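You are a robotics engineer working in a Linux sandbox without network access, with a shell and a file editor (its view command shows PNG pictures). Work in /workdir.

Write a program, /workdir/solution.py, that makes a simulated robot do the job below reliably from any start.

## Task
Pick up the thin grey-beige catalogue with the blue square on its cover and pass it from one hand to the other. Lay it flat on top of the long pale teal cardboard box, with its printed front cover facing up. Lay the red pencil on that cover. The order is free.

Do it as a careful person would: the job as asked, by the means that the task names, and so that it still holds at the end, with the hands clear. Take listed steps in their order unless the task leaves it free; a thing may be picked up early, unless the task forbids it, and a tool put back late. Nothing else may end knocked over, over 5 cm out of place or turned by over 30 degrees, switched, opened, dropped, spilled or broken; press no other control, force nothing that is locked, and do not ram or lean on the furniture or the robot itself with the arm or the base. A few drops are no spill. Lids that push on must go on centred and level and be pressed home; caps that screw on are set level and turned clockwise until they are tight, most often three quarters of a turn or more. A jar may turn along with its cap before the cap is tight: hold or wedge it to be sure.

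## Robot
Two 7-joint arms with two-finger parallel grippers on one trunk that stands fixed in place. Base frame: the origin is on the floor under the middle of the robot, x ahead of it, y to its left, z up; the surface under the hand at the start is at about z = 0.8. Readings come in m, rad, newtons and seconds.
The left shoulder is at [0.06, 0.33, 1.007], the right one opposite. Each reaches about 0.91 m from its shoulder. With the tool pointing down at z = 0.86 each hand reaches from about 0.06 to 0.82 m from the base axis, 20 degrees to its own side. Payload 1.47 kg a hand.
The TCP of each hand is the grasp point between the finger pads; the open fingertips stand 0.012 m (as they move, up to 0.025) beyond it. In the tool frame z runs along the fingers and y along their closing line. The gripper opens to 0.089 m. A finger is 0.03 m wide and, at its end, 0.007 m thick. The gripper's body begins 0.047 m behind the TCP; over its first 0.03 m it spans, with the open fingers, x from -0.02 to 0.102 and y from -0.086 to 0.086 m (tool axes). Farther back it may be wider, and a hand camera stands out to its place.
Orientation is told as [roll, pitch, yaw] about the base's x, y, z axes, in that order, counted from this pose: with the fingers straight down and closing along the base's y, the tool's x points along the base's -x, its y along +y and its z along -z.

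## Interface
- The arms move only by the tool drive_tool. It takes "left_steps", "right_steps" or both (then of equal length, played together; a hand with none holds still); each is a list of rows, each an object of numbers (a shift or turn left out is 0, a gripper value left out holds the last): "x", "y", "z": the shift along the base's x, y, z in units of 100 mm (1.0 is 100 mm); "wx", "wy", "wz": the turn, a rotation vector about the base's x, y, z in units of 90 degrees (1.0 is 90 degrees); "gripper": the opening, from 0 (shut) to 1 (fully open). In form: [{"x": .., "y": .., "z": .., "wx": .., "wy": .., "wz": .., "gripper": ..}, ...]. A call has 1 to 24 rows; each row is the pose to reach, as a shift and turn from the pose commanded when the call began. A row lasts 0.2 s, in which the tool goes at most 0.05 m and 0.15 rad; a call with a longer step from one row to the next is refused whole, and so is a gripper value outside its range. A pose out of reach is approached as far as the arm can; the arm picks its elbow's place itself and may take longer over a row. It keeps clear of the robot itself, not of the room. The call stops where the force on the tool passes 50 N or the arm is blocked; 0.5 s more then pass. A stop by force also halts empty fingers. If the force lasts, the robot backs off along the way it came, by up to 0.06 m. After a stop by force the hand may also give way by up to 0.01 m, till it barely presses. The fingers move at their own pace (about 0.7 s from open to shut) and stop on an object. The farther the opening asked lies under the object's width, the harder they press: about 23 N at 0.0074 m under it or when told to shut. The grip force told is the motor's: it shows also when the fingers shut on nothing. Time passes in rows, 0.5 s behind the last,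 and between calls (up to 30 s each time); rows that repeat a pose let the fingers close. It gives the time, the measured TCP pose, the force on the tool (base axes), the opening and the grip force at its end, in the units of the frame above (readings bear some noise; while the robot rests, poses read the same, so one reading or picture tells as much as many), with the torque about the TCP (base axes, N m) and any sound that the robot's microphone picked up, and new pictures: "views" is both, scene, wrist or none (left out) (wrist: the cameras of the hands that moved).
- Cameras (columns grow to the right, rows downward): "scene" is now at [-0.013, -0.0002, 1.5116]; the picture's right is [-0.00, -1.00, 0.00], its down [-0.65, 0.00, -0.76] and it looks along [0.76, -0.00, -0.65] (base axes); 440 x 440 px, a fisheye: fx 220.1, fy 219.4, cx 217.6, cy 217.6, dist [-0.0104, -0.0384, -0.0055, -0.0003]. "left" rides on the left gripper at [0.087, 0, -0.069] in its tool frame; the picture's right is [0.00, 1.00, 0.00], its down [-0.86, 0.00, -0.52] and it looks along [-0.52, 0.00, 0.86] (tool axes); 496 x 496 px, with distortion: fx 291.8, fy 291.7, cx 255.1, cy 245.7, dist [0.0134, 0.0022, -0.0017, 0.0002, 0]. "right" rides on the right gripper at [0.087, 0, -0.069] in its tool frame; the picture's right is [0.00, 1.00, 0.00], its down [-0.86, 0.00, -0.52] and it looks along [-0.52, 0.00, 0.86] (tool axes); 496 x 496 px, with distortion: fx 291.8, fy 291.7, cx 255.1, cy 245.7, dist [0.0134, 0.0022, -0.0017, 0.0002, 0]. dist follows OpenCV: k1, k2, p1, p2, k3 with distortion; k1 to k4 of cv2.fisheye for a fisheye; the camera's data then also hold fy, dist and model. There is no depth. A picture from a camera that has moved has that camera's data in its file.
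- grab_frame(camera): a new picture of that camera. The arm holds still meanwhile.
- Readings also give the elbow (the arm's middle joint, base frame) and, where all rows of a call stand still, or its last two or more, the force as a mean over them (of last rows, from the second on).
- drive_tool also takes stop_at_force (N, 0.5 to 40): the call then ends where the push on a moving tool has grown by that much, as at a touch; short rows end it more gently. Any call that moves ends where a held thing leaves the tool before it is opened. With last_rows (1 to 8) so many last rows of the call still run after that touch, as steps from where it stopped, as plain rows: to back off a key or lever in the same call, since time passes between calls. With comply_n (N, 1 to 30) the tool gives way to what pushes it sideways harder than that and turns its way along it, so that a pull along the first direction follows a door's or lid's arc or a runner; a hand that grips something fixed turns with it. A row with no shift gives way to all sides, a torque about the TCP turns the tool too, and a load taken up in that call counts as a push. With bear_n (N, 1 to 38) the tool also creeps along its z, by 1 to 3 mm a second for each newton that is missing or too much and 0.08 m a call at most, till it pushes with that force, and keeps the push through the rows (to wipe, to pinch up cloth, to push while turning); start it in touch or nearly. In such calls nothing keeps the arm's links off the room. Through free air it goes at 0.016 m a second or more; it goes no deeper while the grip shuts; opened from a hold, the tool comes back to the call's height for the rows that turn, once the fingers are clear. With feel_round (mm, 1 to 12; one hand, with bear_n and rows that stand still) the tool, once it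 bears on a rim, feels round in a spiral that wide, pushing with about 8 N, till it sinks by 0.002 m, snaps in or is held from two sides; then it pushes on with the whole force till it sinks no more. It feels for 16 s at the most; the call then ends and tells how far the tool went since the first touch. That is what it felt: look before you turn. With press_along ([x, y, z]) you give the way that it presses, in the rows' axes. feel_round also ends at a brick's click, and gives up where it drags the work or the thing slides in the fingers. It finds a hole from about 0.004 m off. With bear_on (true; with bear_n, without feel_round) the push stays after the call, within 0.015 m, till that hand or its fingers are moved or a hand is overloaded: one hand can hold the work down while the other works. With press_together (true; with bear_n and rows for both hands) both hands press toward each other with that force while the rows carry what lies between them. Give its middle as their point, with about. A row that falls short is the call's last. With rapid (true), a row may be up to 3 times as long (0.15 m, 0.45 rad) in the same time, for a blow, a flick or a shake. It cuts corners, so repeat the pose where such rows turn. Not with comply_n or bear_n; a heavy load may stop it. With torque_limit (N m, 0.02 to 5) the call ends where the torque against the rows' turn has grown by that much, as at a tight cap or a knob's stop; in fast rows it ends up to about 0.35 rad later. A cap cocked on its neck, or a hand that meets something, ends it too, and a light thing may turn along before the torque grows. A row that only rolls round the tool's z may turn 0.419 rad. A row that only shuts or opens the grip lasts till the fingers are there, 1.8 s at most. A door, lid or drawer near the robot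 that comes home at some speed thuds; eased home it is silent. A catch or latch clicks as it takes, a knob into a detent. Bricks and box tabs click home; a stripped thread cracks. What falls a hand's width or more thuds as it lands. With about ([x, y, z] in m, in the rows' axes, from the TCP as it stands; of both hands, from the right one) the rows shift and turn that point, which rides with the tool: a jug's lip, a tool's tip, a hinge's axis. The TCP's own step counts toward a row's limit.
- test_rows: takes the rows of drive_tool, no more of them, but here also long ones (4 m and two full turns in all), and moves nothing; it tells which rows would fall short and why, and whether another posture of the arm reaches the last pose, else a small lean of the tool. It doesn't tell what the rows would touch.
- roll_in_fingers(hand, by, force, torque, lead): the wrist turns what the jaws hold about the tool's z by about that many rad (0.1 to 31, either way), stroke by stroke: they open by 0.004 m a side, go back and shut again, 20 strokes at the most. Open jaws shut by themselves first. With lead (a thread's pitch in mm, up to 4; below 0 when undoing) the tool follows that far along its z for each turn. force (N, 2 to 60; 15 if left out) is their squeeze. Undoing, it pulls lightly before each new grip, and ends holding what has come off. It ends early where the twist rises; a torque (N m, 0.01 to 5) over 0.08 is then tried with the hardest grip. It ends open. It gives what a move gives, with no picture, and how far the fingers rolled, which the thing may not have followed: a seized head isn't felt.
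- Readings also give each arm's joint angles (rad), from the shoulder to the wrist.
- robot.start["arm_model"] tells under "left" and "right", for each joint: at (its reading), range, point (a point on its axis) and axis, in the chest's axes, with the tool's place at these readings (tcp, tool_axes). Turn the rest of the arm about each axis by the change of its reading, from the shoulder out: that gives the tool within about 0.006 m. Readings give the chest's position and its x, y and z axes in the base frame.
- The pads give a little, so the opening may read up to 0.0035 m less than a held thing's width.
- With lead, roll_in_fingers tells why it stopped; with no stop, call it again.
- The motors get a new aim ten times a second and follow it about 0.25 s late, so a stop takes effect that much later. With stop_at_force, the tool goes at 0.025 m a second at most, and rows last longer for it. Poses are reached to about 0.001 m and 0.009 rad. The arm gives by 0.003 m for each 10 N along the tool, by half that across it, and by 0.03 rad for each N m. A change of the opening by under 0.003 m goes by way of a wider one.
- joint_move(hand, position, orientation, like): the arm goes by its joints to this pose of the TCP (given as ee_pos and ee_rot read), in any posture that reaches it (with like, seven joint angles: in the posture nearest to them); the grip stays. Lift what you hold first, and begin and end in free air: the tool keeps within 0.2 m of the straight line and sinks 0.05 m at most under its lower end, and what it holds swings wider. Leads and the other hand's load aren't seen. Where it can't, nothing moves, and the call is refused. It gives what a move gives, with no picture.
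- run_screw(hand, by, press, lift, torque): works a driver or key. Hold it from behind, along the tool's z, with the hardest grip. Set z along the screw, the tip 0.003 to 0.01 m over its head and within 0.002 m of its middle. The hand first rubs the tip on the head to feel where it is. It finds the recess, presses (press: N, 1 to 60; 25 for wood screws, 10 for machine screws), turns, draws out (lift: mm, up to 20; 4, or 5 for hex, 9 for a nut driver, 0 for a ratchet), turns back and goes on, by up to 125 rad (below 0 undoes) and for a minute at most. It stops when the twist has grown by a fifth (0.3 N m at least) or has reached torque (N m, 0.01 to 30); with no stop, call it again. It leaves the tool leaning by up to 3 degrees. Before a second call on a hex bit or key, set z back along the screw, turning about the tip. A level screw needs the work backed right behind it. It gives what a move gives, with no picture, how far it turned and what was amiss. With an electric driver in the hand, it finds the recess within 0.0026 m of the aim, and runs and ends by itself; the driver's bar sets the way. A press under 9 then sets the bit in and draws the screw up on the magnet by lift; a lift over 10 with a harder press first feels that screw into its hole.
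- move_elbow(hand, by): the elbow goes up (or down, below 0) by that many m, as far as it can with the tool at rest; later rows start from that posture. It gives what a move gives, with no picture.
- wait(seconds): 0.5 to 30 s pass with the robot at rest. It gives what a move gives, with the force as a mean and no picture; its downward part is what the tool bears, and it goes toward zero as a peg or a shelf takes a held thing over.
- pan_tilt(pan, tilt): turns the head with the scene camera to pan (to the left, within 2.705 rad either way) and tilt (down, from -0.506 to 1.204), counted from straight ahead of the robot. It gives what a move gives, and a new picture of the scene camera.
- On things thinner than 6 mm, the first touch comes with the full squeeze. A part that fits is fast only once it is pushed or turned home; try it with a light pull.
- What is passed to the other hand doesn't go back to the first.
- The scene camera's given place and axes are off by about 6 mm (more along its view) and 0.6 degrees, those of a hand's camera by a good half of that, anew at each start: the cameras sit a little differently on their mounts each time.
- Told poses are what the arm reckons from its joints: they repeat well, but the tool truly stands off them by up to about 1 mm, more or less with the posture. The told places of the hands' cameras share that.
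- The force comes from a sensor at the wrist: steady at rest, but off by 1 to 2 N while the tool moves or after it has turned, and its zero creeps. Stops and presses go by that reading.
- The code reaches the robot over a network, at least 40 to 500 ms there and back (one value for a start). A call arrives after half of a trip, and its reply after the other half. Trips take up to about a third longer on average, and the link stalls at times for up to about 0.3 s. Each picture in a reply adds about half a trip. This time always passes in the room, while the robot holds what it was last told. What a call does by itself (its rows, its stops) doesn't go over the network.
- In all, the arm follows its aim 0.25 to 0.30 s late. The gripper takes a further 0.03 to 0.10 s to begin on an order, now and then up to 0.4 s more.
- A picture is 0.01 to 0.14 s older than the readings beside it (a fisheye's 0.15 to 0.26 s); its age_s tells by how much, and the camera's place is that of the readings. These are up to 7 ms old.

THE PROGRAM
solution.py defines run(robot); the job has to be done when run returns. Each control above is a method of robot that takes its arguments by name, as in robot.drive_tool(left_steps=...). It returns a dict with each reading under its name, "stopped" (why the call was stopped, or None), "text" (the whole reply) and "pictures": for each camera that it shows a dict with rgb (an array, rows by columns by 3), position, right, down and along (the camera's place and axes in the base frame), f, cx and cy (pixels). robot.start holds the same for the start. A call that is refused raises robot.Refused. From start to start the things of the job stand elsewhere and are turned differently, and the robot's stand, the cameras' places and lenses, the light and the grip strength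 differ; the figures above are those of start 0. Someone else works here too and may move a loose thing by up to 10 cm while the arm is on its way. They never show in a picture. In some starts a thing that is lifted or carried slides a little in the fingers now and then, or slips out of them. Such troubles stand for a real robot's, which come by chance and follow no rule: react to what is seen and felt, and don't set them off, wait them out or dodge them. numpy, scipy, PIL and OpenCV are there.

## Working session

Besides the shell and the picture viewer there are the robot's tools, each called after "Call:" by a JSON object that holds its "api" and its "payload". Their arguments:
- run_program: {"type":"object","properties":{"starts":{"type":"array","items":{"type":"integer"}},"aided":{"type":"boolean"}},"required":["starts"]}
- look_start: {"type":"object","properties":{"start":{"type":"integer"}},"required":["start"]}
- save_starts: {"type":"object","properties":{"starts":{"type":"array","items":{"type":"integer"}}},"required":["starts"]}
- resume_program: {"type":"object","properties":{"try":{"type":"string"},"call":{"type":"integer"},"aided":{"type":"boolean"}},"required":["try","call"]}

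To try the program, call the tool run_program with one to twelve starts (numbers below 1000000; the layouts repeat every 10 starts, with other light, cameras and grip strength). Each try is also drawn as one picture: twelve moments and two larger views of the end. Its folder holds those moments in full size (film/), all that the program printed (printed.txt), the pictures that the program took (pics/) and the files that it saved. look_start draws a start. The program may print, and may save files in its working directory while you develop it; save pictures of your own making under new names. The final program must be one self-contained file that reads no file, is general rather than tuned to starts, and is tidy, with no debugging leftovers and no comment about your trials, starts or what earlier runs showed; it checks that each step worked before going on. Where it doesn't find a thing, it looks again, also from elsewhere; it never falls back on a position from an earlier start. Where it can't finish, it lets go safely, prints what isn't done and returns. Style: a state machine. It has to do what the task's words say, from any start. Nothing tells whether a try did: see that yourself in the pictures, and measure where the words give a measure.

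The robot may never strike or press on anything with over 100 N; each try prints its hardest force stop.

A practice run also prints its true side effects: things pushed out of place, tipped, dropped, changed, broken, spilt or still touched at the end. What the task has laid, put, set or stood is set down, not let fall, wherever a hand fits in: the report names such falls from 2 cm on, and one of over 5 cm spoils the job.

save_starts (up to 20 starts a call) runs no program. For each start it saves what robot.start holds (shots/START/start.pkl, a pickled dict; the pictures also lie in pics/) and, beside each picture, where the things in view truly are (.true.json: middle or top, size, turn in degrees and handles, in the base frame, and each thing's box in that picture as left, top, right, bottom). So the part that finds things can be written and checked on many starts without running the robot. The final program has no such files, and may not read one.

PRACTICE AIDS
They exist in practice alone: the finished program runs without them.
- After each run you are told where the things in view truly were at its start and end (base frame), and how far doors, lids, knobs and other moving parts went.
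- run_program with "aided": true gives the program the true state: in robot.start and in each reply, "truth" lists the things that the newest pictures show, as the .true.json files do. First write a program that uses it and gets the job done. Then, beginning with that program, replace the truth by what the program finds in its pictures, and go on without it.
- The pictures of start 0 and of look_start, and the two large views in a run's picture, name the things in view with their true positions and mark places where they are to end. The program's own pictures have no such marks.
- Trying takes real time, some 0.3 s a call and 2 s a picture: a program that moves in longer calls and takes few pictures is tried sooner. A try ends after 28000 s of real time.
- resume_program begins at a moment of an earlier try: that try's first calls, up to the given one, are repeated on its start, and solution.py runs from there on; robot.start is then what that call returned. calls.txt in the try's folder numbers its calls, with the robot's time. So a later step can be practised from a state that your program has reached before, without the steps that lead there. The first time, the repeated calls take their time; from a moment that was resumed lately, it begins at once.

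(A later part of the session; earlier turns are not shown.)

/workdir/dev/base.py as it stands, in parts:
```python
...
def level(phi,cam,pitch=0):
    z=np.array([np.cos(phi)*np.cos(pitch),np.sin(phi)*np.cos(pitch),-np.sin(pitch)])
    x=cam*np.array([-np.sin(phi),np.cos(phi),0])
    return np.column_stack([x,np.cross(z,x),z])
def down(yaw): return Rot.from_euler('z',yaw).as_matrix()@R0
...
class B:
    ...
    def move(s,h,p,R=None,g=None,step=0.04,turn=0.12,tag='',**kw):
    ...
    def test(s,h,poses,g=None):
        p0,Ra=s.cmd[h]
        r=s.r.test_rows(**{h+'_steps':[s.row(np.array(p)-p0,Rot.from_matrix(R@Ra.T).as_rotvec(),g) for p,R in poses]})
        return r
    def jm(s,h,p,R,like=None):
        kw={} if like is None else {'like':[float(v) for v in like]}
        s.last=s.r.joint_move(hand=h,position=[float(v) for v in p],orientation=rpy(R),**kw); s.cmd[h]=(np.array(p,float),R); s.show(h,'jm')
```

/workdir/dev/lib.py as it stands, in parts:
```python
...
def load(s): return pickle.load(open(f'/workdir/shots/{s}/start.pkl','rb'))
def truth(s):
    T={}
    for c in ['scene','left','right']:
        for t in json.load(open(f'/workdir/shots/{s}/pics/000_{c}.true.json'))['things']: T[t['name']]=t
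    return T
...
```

```bash
cd /workdir; d=$(ls -d runs/* | tail -1); echo $d; cut -c1-250 $d/log.txt; cat runs/012_start2/calls.txt | tail -12
```

```text
runs/013_start2
   #0 TRUE catalogue [0.372, -0.091, 0.805] 179 t0 box lid [0.32, 0.22, 0.834] -90 t0 pencil [0.401, -0.226, 0.804] -26 t0
   #1 t46 R p[0.3285, -0.0881, 0.8229] r[0.01, -0.01, 0.0] q[1.73, -0.2, -1.03, 2.62, -0.28, 0.62, -2.2] F[8.4, -1.1, 15.7] T[-0.07, 0.22, 0.09] w0.0896 
   #1 TRUE catalogue [0.329, -0.088, 0.805] -180 t0
   #2 t50 R p[0.3244, -0.0601, 0.8224] r[-0.01, -0.0, 0.0] q[1.82, -0.08, -1.03, 2.56, -0.13, 0.63, -2.25] F[0.0, -2.7, 15.3] T[-0.41, 0.15, 0.12] w0.0900 
   #2 TRUE catalogue [0.326, -0.064, 0.805] 180 t0
   #3 t54 R p[0.3244, -0.0582, 0.8188] r[0.0, -0.0, 0.34] q[1.84, -0.07, -1.04, 2.57, -0.1, 0.61, -2.62] F[-0.8, 0.3, 13.8] T[0.04, 0.05, -0.25] w0.0917 
   #4 t58 R p[0.3734, -0.0891, 0.8124] r[0.0, -0.0, 0.01] q[1.75, 0.07, -1.08, 2.51, 0.11, 0.6, -2.57] F[-4.3, -0.8, 14.8] T[-0.16, -0.02, 0.07] w0.0917 
   #4 TRUE catalogue [0.363, -0.084, 0.805] 172 t0
   #5 t62 R p[0.3322, -0.0873, 0.8013] r[0.01, -0.01, 0.34] q[1.74, -0.06, -1.03, 2.63, -0.09, 0.53, -2.69] F[10.0, -2.7, 22.8] T[-0.15, 0.07, 0.0] w0.0917 
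   #5 TRUE catalogue [0.335, -0.079, 0.805] 174 t0
   #6 t64 R p[0.3718, -0.0886, 0.7922] r[0.0, 0.0, 0.01] q[1.67, 0.16, -0.98, 2.52, 0.26, 0.55, -2.69] F[-8.0, -2.1, 18.7] T[-0.01, -0.11, 0.06] w0.0917 
   #6 TRUE catalogue [0.367, -0.079, 0.805] 172 t0
   #7 t65 R p[0.3741, -0.0878, 0.8188] r[0.01, -0.0, 0.01] q[1.72, 0.03, -1.06, 2.51, 0.06, 0.61, -2.54] F[-3.5, -1.4, 16.8] T[0.0, 0.17, -0.02] w0.0516 STOP stopped in row 1 (right hand): the held thing left the tool; the commanded pose is now the m
   #8 t66 R p[0.3742, -0.0872, 0.8235] r[0.01, -0.0, 0.01] q[1.72, 0.01, -1.06, 2.5, 0.03, 0.62, -2.52] F[-4.6, -1.7, 16.3] T[-0.14, -0.05, 0.09] w0.0452 STOP stopped in row 2 (right hand): the force on the tool changed by as much as was asked; the c
   #9 t70 R p[0.3243, -0.0882, 0.8357] r[0.01, -0.01, 0.0] q[1.63, -0.24, -0.92, 2.62, -0.29, 0.67, -2.19] F[0.9, 1.2, 7.6] T[0.01, 0.08, 0.0] w0.0000 
   #9 TRUE catalogue [0.321, -0.08, 0.805] 172 t0
   #10 t74 R p[0.374, -0.0873, 0.8357] r[0.01, -0.0, 0.0] q[1.68, -0.05, -1.03, 2.49, -0.06, 0.67, -2.45] F[-3.0, -0.2, 15.9] T[-0.08, 0.23, -0.03] w0.0000 
   #10 TRUE catalogue [0.371, -0.079, 0.805] 171 t0
   #11 t75 R p[0.3718, -0.0904, 0.8522] r[0.01, -0.0, -0.0] q[1.65, -0.14, -0.99, 2.49, -0.17, 0.73, -2.36] F[-0.5, -0.5, 0.0] T[0.04, -0.12, -0.02] w0.0000 STOP stopped in row 3 (right hand): the held thing left the tool; the commanded pose is now t
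11 24.6 s drive_tool
12 25.4 s drive_tool
13 27.5 s drive_tool
14 28.4 s drive_tool
15 31.8 s drive_tool
16 32.9 s drive_tool
17 37.1 s drive_tool
18 39.1 s drive_tool
19 42.2 s drive_tool
20 46.9 s drive_tool
21 50.5 s drive_tool
22 52.1 s drive_tool
```

```bash
cd /workdir; cat > dev/data.py <<'EOF'
import re,glob,os,pickle,numpy as np,json
from lib import loadpic
def old_run(d):
    """(path, truth) for the pictures of a run with a log.txt"""
    ev=[]; cur={}
    for l in open(d+'/log.txt'):
        m=re.match(r'\s+#(\d+) TRUE(.*)',l)
        if m:
            for k,c,y,t in re.findall(r' (catalogue|box lid|pencil) \[([^\]]*)\] (-?\d+) t(\d+)',m.group(2)):
                cur[k]=(np.array(eval(c)),np.radians(float(y)),int(t))
            ev.append((int(m.group(1)),dict(cur)))
    out=[]
    for f in sorted(glob.glob(d+'/pics/*.png')):
        n=int(os.path.basename(f)[:3])
        out.append((f,n,ev))
    return out
EOF
ls runs/011_start4/pics/*.png | xargs -n1 basename | tr '\n' ' '; echo; cat runs/011_start4/pics/004_left.json; echo; ls runs/011_start8/pics/*.png | xargs -n1 basename | tr '\n' ' '; cat shots/0/pics/000_scene.true.json | head -c 900; sed -n 1,14p runs/011_start4/calls.txt
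```

```text
000_left.png 000_right.png 000_scene.png 004_scene.png 005_left.png 005_scene.png 009_left.png 009_scene.png 010_left.png 010_scene.png 014_left.png 014_right.png 014_scene.png 016_left.png 016_right.png 016_scene.png 018_scene.png 019_scene.png 020_scene.png 021_left.png 021_scene.png 025_left.png 025_scene.png 026_left.png 026_scene.png 027_left.png 027_scene.png 028_scene.png 029_scene.png 033_right.png 033_scene.png 034_scene.png 036_right.png 036_scene.png 037_left.png 037_scene.png 038_left.png 038_scene.png 040_left.png 040_right.png 040_scene.png 042_left.png 042_scene.png 043_left.png 043_scene.png 044_right.png 044_scene.png 046_right.png 046_scene.png 047_right.png 047_scene.png 050_right.png 050_scene.png 051_right.png 051_scene.png 052_right.png 052_scene.png 055_right.png 055_scene.png 057_right.png 057_scene.png 

000_left.png 000_right.png 000_scene.png 003_scene.png 004_left.png 004_scene.png 008_left.png 008_scene.png 009_left.png 009_scene.png 031_left.png 031_right.png 031_scene.png 033_left.png 033_right.png 033_scene.png 035_scene.png 036_scene.png 037_scene.png 038_left.png 038_scene.png 042_left.png 042_scene.png 043_left.png 043_scene.png 044_left.png 044_scene.png {"time_s": 0.0, "things": [{"name": "spares catalogue", "centre": [0.367, -0.104, 0.805], "size": [0.24, 0.17, 0.011], "yaw": 165.0, "tilt": 0, "foot_top_z": [0.8, 0.811], "box": [213, 265, 273, 332]}, {"name": "buttonhole kit box lid", "centre": [0.37, 0.22, 0.834], "size": [0.25, 0.135, 0.058], "yaw": -90.0, "tilt": 0, "foot_top_z": [0.805, 0.863], "box": [114, 267, 193, 311]}, {"name": "pencil", "centre": [0.457, -0.324, 0.804], "size": [0.172, 0.008, 0.008], "yaw": -69.0, "tilt": 0, "foot_top_z": [0.8, 0.808], "box": [280, 266, 314, 282]}, {"name": "leather panel", "centre":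 [0.62, -0.25, 0.801], "size": [0.15, 0.11, 0.003], "yaw": -87.0, "tilt": 0, "foot_top_z": [0.8, 0.803], "box": [255, 235, 293, 256]}, {"name": "leather wax tin", "centre": [0.61, -0.4, 0.811], "size": [0.09, 0.088, 0.022], "yaw": -90.0, "tilt": 0, "foot_top_z": [0.8, 0.822], "box": [296, 236, 316, 253]}, {"name":1 1.6 s drive_tool
2 5.0 s drive_tool
3 6.4 s pan_tilt
4 9.1 s drive_tool
5 11.5 s drive_tool
6 15.7 s drive_tool
7 17.6 s drive_tool
8 18.6 s drive_tool
9 18.8 s test_rows
10 20.1 s drive_tool
11 21.5 s drive_tool
12 22.3 s drive_tool
13 25.4 s drive_tool
14 26.6 s drive_toolcat: runs/011_start4/pics/004_left.json: No such file or directory
```

```bash
cd /workdir/dev; df -h /workdir | tail -1; python -c "
from lib import *
np.set_printoptions(precision=2,suppress=True,linewidth=200)
for s in range(20):
    d=load(s); T=truth(s)
    print(s,*[np.array(d[k]) for k in ('left_ee_pos','left_ee_rot','left_joint angles','right_ee_pos','right_ee_rot','right_joint angles','head pan, tilt')], d['left_gripper_width'])
for s in range(10):
    T=truth(s); print(s,[(T[k]['centre'][:2],T[k]['yaw']) for k in ('spares catalogue','buttonhole kit box lid','pencil') if k in T])
print(np.array(d['arm_model']['right']['range']).T)
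"
```

```text
/dev/vda        252G  1.6G   80G   2% /
0 [0.38 0.09 1.08] [0. 0. 0.] [ 0.87 -0.27 -0.19  1.98 -0.05  1.43 -2.45] [ 0.46 -0.24  1.  ] [ 0.  0. -0.] [ 1.55 -0.62 -1.09  2.15 -0.56  1.35 -2.45] [-0.    0.71] 0.0889
1 [ 0.51 -0.01  1.05] [0. 0. 0.] [ 0.36  0.3   0.34  1.45 -0.1   1.41 -2.43] [ 0.39 -0.37  1.05] [0. 0. 0.] [-0.99 -0.65  0.63  2.25  0.37  1.46  2.63] [-0.06  1.2 ] 0.0888
2 [0.45 0.12 1.02] [0. 0. 0.] [ 0.73 -0.13 -0.22  2.03 -0.03  1.24 -2.62] [ 0.41 -0.21  1.09] [ 0. -0. -0.] [ 1.4  -0.56 -0.79  2.02 -0.38  1.53 -2.44] [0.01 1.14] 0.0888
3 [0.52 0.02 1.05] [0. 0. 0.] [ 0.24  0.29  0.44  1.46 -0.12  1.42 -2.46] [ 0.48 -0.42  1.03] [ 0. -0.  0.] [-1.02 -0.25  0.73  2.05  0.17  1.28  2.79] [-0.04  1.15] 0.0888
4 [0.46 0.07 1.03] [0. 0. 0.] [ 0.51 -0.02  0.07  1.89  0.    1.27 -2.57] [ 0.48 -0.31  1.01] [-0.  0. -0.] [ 1.28 -0.46 -1.06  2.11 -0.41  1.29 -2.76] [-0.41  0.84] 0.0888
5 [0.37 0.14 1.11] [0. 0. 0.] [ 1.06 -0.41 -0.38  2.02 -0.15  1.51 -2.43] [ 0.42 -0.18  1.08] [ 0. -0.  0.] [ 1.44 -0.48 -0.83  1.99 -0.35  1.49 -2.44] [0.41 0.85] 0.0889
6 [0.37 0.14 1.08] [ 0. -0. -0.] [ 1.07 -0.44 -0.4   2.1  -0.17  1.45 -2.42] [ 0.41 -0.21  1.04] [-0.  0. -0.] [ 1.38 -0.6  -0.83  2.18 -0.44  1.41 -2.41] [0.04 0.89] 0.0888
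7 [0.37 0.13 1.1 ] [0. 0. 0.] [ 1.06 -0.39 -0.38  2.01 -0.14  1.5  -2.42] [ 0.43 -0.18  1.05] [ 0. -0. -0.] [ 1.45 -0.48 -0.85  2.07 -0.36  1.41 -2.42] [-0.02  0.8 ] 0.0889
8 [0.38 0.1  1.08] [0. 0. 0.] [ 0.88 -0.28 -0.21  2.   -0.06  1.42 -2.45] [ 0.41 -0.28  1.02] [ 0.  0. -0.] [ 1.48 -0.9  -0.93  2.23 -0.68  1.56 -2.35] [-0.33  0.95] 0.0888
9 [0.44 0.16 1.02] [0. 0. 0.] [ 0.69 -0.22 -0.24  2.12 -0.05  1.23 -2.66] [ 0.38 -0.26  1.07] [0. 0. 0.] [ 1.29 -0.75 -0.72  2.17 -0.47  1.58 -2.43] [-0.38  1.2 ] 0.0889
10 [0.39 0.06 1.1 ] [ 0. -0. -0.] [ 0.58 -0.19  0.1   1.87  0.02  1.45 -2.47] [ 0.43 -0.31  1.03] [0. 0. 0.] [-1.13 -0.67  0.91  2.19  0.52  1.42  2.72] [-0.27  1.2 ] 0.0889
11 [0.46 0.02 1.05] [0. 0. 0.] [ 0.44  0.1   0.23  1.69 -0.02  1.35 -2.46] [ 0.43 -0.4   1.05] [0. 0. 0.] [-1.22 -0.56  0.81  2.15  0.4   1.42  2.58] [0.   0.93] 0.0888
12 [0.42 0.19 1.04] [0. 0. 0.] [ 0.68 -0.31 -0.27  2.14 -0.08  1.3  -2.69] [ 0.4  -0.23  1.05] [ 0.  0. -0.] [ 1.34 -0.67 -0.78  2.19 -0.45  1.47 -2.42] [0.45 0.91] 0.0888
13 [ 0.49 -0.    1.01] [ 0.  0. -0.] [ 0.36  0.25  0.33  1.62 -0.08  1.28 -2.43] [ 0.43 -0.47  1.01] [ 0. -0.  0.] [-1.34 -0.42  0.84  2.17  0.32  1.27  2.49] [0.12 1.19] 0.0889
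14 [0.45 0.1  1.02] [0. 0. 0.] [ 0.48 -0.09  0.04  1.98  0.    1.25 -2.62] [ 0.39 -0.25  1.07] [ 0.  0. -0.] [ 1.32 -0.71 -0.74  2.15 -0.46  1.56 -2.42] [0.09 1.2 ] 0.0889
15 [0.44 0.15 1.01] [0. 0. 0.] [ 0.69 -0.2  -0.23  2.13 -0.05  1.21 -2.65] [ 0.43 -0.18  1.07] [-0. -0.  0.] [ 1.45 -0.47 -0.84  2.02 -0.35  1.46 -2.43] [-0.27  1.18] 0.0888
16 [0.38 0.09 1.1 ] [ 0.   -0.   -0.01] [ 0.86 -0.26 -0.18  1.94 -0.05  1.46 -2.46] [ 0.4  -0.23  1.04] [ 0. -0.  0.] [ 1.34 -0.67 -0.79  2.21 -0.46  1.45 -2.41] [-0.13  0.87] 0.0888
17 [0.43 0.17 1.04] [0. 0. 0.] [ 0.69 -0.26 -0.25  2.08 -0.07  1.31 -2.67] [ 0.43 -0.17  1.08] [-0. -0. -0.] [ 1.47 -0.42 -0.85  1.98 -0.32  1.45 -2.44] [0.14 1.18] 0.0888
18 [0.46 0.07 1.02] [0. 0. 0.] [ 0.48 -0.01  0.09  1.9   0.    1.26 -2.57] [ 0.57 -0.29  1.  ] [ 0. -0. -0.] [ 2.04 -0.71 -1.55  1.72 -0.72  1.46 -2.56] [0.31 1.2 ] 0.0888
19 [0.45 0.11 1.01] [0. 0. 0.] [ 0.57 -0.1  -0.05  2.03 -0.01  1.21 -2.62] [ 0.41 -0.22  1.06] [0. 0. 0.] [ 1.37 -0.6  -0.8   2.13 -0.42  1.47 -2.42] [0.31 1.2 ] 0.0888
0 [([0.367, -0.104], 165.0), ([0.37, 0.22], -90.0), ([0.457, -0.324], -69.0)]
1 [([0.346, -0.174], 86.0), ([0.37, 0.17], -90.0), ([0.465, -0.448], -92.0)]
2 [([0.322, -0.074], 179.0), ([0.32, 0.22], -90.0), ([0.401, -0.226], -26.0)]
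3 [([0.319, -0.109], -35.0), ([0.32, 0.17], -90.0), ([0.385, -0.441], 28.0)]
4 [([0.317, -0.095], 23.0), ([0.32, 0.22], -90.0), ([0.419, -0.388], 64.0)]
5 [([0.313, -0.024], 169.0), ([0.32, 0.22], -90.0), ([0.308, -0.273], 51.0)]
6 [([0.304, -0.055], 0.0), ([0.32, 0.22], -90.0), ([0.307, -0.246], -51.0)]
7 [([0.262, -0.162], -173.0), ([0.27, 0.22], -90.0), ([0.428, -0.074], -66.0)]
8 [([0.305, -0.092], 109.0), ([0.32, 0.22], -90.0), ([0.364, -0.281], -175.0)]
9 [([0.36, -0.054], 171.0), ([0.37, 0.22], -90.0), ([0.33, -0.304], -135.0)]
[[-3.05 -2.02 -3.05 -0.05 -3.05 -1.66 -3.05]
 [ 3.05  2.06  3.05  3.16  3.05  3.11  3.05]]
```

```bash
cd /workdir; cat > dev/e.py <<'EOF'
D=np.radians
import pickle
def unit(a): return np.array([np.cos(a),np.sin(a)])
def run(robot):
    b=B(robot)
    b.move('right',[0.33,-0.42,1.08]); b.move('left',[0.38,0.42,1.1],down(D(60)))
    b.jm('left',[0.38,0.42,1.1],down(D(60)),[0.54,-0.46,-0.52,2.03,-0.22,1.51,-1.84])
    res={}
    for name,like in (('a',[0.84,-0.98,-0.65,2.25,-0.54,1.74,-2.8]),('b',[1.14,-1.19,-0.7,2.22,-0.69,1.92,-2.58])):
        b.jm('right',[0.33,-0.42,1.08],down(0),like)
        b.move('right',[0.40,-0.15,1.05])
        b.move('right',[0.22,-0.1,0.95],level(0,-1),g=0.4,views='scene')
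        for x in (0.15,0.2,0.25):
          for y in (-0.2,-0.15,-0.1,-0.05,0):
            for ph in range(-20,51,10):
                phi=D(ph); p=np.array([x,y]); R=level(phi,-1,D(4)); pre=p-0.055*unit(phi)
                w=p-0.247*unit(phi)
                if np.linalg.norm(w-[0.06,-0.33])<0.16 or np.linalg.norm(w-[-0.1,0])<0.08: continue
                res[name,x,y,ph]=b.test('right',[(np.r_[pre,0.87],R),(np.r_[pre,0.809],R),(np.r_[p,0.809],R),(np.r_[p,0.87],R)])['text']
        b.move('right',[0.40,-0.15,1.05],down(0)); b.move('right',[0.33,-0.42,1.08])
    pickle.dump(res,open('res.pkl','wb'))
EOF
cat dev/base.py dev/e.py dev/rec.py > solution.py
```

```text
(no output)
```

Call:
{"api": "run_program", "payload": {"starts": [1], "aided": true}}

```text
start 1: the program ran to its end; ended at 73 s after 129 calls; force stops 0; side effects: none; picture: runs/014_start1/film.png
truly, at the start (base frame, m): spares catalogue middle [0.346, -0.174, 0.805], turned 86.0 degrees; buttonhole kit box lid middle [0.37, 0.17, 0.834], turned -90.0 degrees; pencil middle [0.465, -0.448, 0.804], turned -92.0 degrees; leather tab middle [0.61, 0.165, 0.801], turned -83.0 degrees; leather wax tin middle [0.61, -0.45, 0.811], turned -90.0 degrees; heavy thread spool middle [0.72, 0.125, 0.822], turned -90.0 degrees; leather panel middle [0.62, -0.3, 0.801], turned -87.0 degrees; leather strap middle [0.625, 0.225, 0.801], turned -95.0 degrees; sponge middle [0.62, -0.58, 0.816]; leather strap middle [0.63, 0.285, 0.801], turned -86.0 degrees; empty bobbin middle [0.76, 0.24, 0.809], turned -90.0 degrees; bobbin tray middle [0.76, 0.24, 0.806], turned -94.0 degrees; nail brush middle [0.77, -0.28, 0.817], turned -85.0 degrees; full bobbin middle [0.76, 0.272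, 0.809], turned -90.0 degrees
truly, at the end (base frame, m): spares catalogue middle [0.346, -0.174, 0.805], turned 86.0 degrees; buttonhole kit box lid middle [0.37, 0.17, 0.834], turned -90.0 degrees; pencil middle [0.465, -0.448, 0.804], turned -92.0 degrees; leather wax tin middle [0.61, -0.45, 0.811], turned -90.0 degrees; leather strap middle [0.63, 0.285, 0.801], turned -86.0 degrees; leather panel middle [0.62, -0.3, 0.801], turned -87.0 degrees; sponge middle [0.62, -0.58, 0.816]; leather strap middle [0.625, 0.225, 0.801], turned -95.0 degrees
 cpu 0
```

```bash
cd /workdir; d=$(ls -d runs/* | tail -1); echo $d; cut -c1-200 $d/log.txt; python -c "
import pickle,re
r=pickle.load(open('$d/res.pkl','rb'))
why={}
for n in 'ab':
  for x in (0.15,0.2,0.25):
    print(n,x)
    for y in (-0.2,-0.15,-0.1,-0.05,0):
        s=''
        for ph in range(-20,51,10):
            t=r.get((n,x,y,ph))
            if t is None: s+='   .   '
            elif 'every' in t: s+=' %3d ok'%ph
            else: s+=' %3d r%s'%(ph,re.search(r'row (\d)',t).group(1)); why[n,x,y,ph]=t
        print('  %5.2f'%y,s)
for k in list(why)[::9]: print(k,why[k][:260])
"
```

```text
runs/014_start1
   #0 TRUE catalogue [0.346, -0.174, 0.805] 86 t0 box lid [0.37, 0.17, 0.834] -90 t0 pencil [0.465, -0.448, 0.804] -92 t0
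   #1 t1 R p[0.3303, -0.42, 1.0804] r[0.0, -0.0, 0.0] q[-0.99, -0.76, 0.43, 2.28, 0.29, 1.57, 2.48] F[0.1, 0.0, 0.2] T[0.01, 0.02, 0.0] w0.0888 
   #2 t4 L p[0.3793, 0.4208, 1.1004] r[-0.01, 0.0, 1.05] q[-0.09, -0.49, -0.14, 2.12, -0.06, 1.51, -2.3] F[0.2, -1.5, 0.9] T[0.22, 0.06, -0.02] w0.0888 
   #3 t6 L p[0.3802, 0.42, 1.0997] r[-0.0, 0.0, 1.05] q[0.63, -0.65, -0.62, 2.1, -0.35, 1.59, -1.99] F[0.3, -1.5, 0.4] T[0.21, 0.06, -0.02] w0.0888 
   #4 t13 R p[0.3302, -0.4199, 1.08] r[0.0, 0.0, 0.0] q[0.84, -0.98, -0.66, 2.25, -0.54, 1.74, -2.81] F[0.0, -0.1, 0.2] T[0.02, 0.01, 0.01] w0.0888 
   #5 t16 R p[0.4001, -0.1494, 1.0497] r[-0.0, 0.0, 0.0] q[1.15, -0.38, -0.55, 2.12, -0.2, 1.36, -2.47] F[0.1, -0.2, 0.2] T[0.03, 0.0, 0.0] w0.0888 
   #6 t20 R p[0.2193, -0.1002, 0.95] r[-1.57, -0.0, 1.58] q[1.46, -0.16, 0.52, 2.88, -1.17, 1.66, -1.97] F[0.1, 0.6, 0.5] T[0.01, 0.04, -0.03] w0.0356 
   #65 t39 R p[0.4004, -0.1495, 1.05] r[-0.0, 0.0, 0.0] q[1.13, -0.38, -0.54, 2.12, -0.2, 1.36, -2.48] F[-0.1, 0.1, 0.0] T[-0.01, -0.01, 0.0] w0.0356 
   #66 t42 R p[0.3296, -0.4197, 1.0801] r[-0.0, -0.0, 0.0] q[0.81, -0.96, -0.65, 2.25, -0.53, 1.72, -2.83] F[0.0, 0.1, 0.3] T[0.0, 0.01, 0.0] w0.0356 
   #67 t44 R p[0.3302, -0.4193, 1.0802] r[-0.0, 0.0, 0.0] q[1.11, -1.17, -0.7, 2.22, -0.68, 1.9, -2.61] F[-0.2, -0.1, 0.4] T[0.02, -0.04, 0.0] w0.0356 
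   #68 t46 R p[0.4001, -0.1505, 1.0501] r[-0.0, 0.0, 0.0] q[1.59, -0.55, -0.86, 2.1, -0.41, 1.44, -2.27] F[0.6, -0.3, 0.5] T[0.03, 0.08, 0.0] w0.0356 
   #69 t51 R p[0.2193, -0.1, 0.9495] r[-1.57, -0.0, 1.57] q[1.84, -0.13, 0.14, 2.87, -1.19, 1.71, -1.95] F[0.2, 0.6, 0.0] T[0.02, -0.01, -0.03] w0.0356 
   #128 t70 R p[0.3997, -0.1499, 1.0507] r[0.0, -0.0, 0.0] q[1.58, -0.55, -0.85, 2.11, -0.41, 1.43, -2.28] F[0.0, -0.2, 0.1] T[0.03, 0.0, 0.01] w0.0356 
   #129 t73 R p[0.3303, -0.4193, 1.0798] r[0.0, -0.0, 0.0] q[1.1, -1.16, -0.7, 2.22, -0.67, 1.89, -2.61] F[-0.1, 0.2, 0.1] T[-0.03, -0.01, 0.02] w0.0356 
a 0.15
  -0.20  -20 r3 -10 r2   0 r1  10 r1   .      .      .      .   
  -0.15    .    -10 ok   0 ok  10 r1  20 r1   .      .      .   
  -0.10    .      .      0 ok  10 ok  20 ok  30 ok   .      .   
  -0.05    .      .      .     10 ok  20 ok  30 ok   .      .   
   0.00  -20 r1   .      .      .     20 ok  30 ok  40 ok   .   
a 0.2
  -0.20  -20 r3 -10 r1   0 r1   .      .      .      .      .   
  -0.15  -20 r1 -10 ok   0 ok  10 r1   .      .      .      .   
  -0.10    .    -10 r1   0 ok  10 ok  20 ok   .      .      .   
  -0.05    .      .      .     10 ok  20 ok  30 ok   .      .   
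   0.00  -20 r1   .      .      .     20 ok  30 ok  40 ok   .   
a 0.25
  -0.20  -20 ok -10 r1   .      .      .      .      .      .   
  -0.15  -20 ok -10 ok   0 ok   .      .      .      .      .   
  -0.10  -20 ok -10 ok   0 ok  10 ok   .      .      .      .   
  -0.05  -20 r1 -10 r1   0 r1  10 ok  20 ok   .      .      .   
   0.00  -20 r1 -10 r1   0 r1  10 r1  20 ok  30 ok  40 ok   .   
b 0.15
  -0.20  -20 r3 -10 r2   0 r1  10 r1   .      .      .      .   
  -0.15    .    -10 ok   0 ok  10 r1  20 r1   .      .      .   
  -0.10    .      .      0 ok  10 ok  20 ok  30 ok   .      .   
  -0.05    .      .      .     10 ok  20 ok  30 ok   .      .   
   0.00  -20 r1   .      .      .     20 ok  30 ok  40 ok   .   
b 0.2
  -0.20  -20 r3 -10 r1   0 r1   .      .      .      .      .   
  -0.15  -20 r1 -10 ok   0 ok  10 r1   .      .      .      .   
  -0.10    .    -10 r1   0 ok  10 ok  20 ok   .      .      .   
  -0.05    .      .      .     10 ok  20 ok  30 ok   .      .   
   0.00  -20 r1   .      .      .     20 ok  30 ok  40 ok   .   
b 0.25
  -0.20  -20 ok -10 r1   .      .      .      .      .      .   
  -0.15  -20 ok -10 ok   0 ok   .      .      .      .      .   
  -0.10  -20 ok -10 ok   0 ok  10 ok   .      .      .      .   
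  -0.05  -20 r1 -10 r1   0 r1  10 ok  20 ok   .      .      .   
   0.00  -20 r1 -10 r1   0 r1  10 r2  20 ok  30 ok  40 ok   .   
('a', 0.15, -0.2, -20) right hand would fall short: row 3, 4 (row 3: the arm would meet the robot's body; short by 0.013 m and 0.0 rad; no clear posture reaches the last pose from here; it does with the tool turned by [-0.07, -0.175, -0.192] rad about the base axes)
('a', 0.2, -0.2, 0) right hand would fall short: row 1, 2, 3, 4 (row 1: the arm would meet the robot's body; short by 0.059 m and 0.017 rad; no clear posture reaches the last pose from here; it does with the tool turned by [-0.017, -0.367, -0.367] rad about the base axes)
('a', 0.25, 0, -20) right hand would fall short: row 1, 2 (row 1: the arm would meet the robot's body; short by 0.068 m and 0.175 rad; another posture of the arm reaches the last pose)
('b', 0.15, -0.15, 20) right hand would fall short: row 1, 2, 3, 4 (row 1: the arm would meet the robot's body; short by 0.057 m and 0.122 rad; another posture of the arm reaches the last pose)
('b', 0.25, -0.2, -10) right hand would fall short: row 1, 2, 3 (row 1: the arm would meet the robot's body; short by 0.008 m and 0.017 rad; another posture of the arm reaches the last pose)
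```

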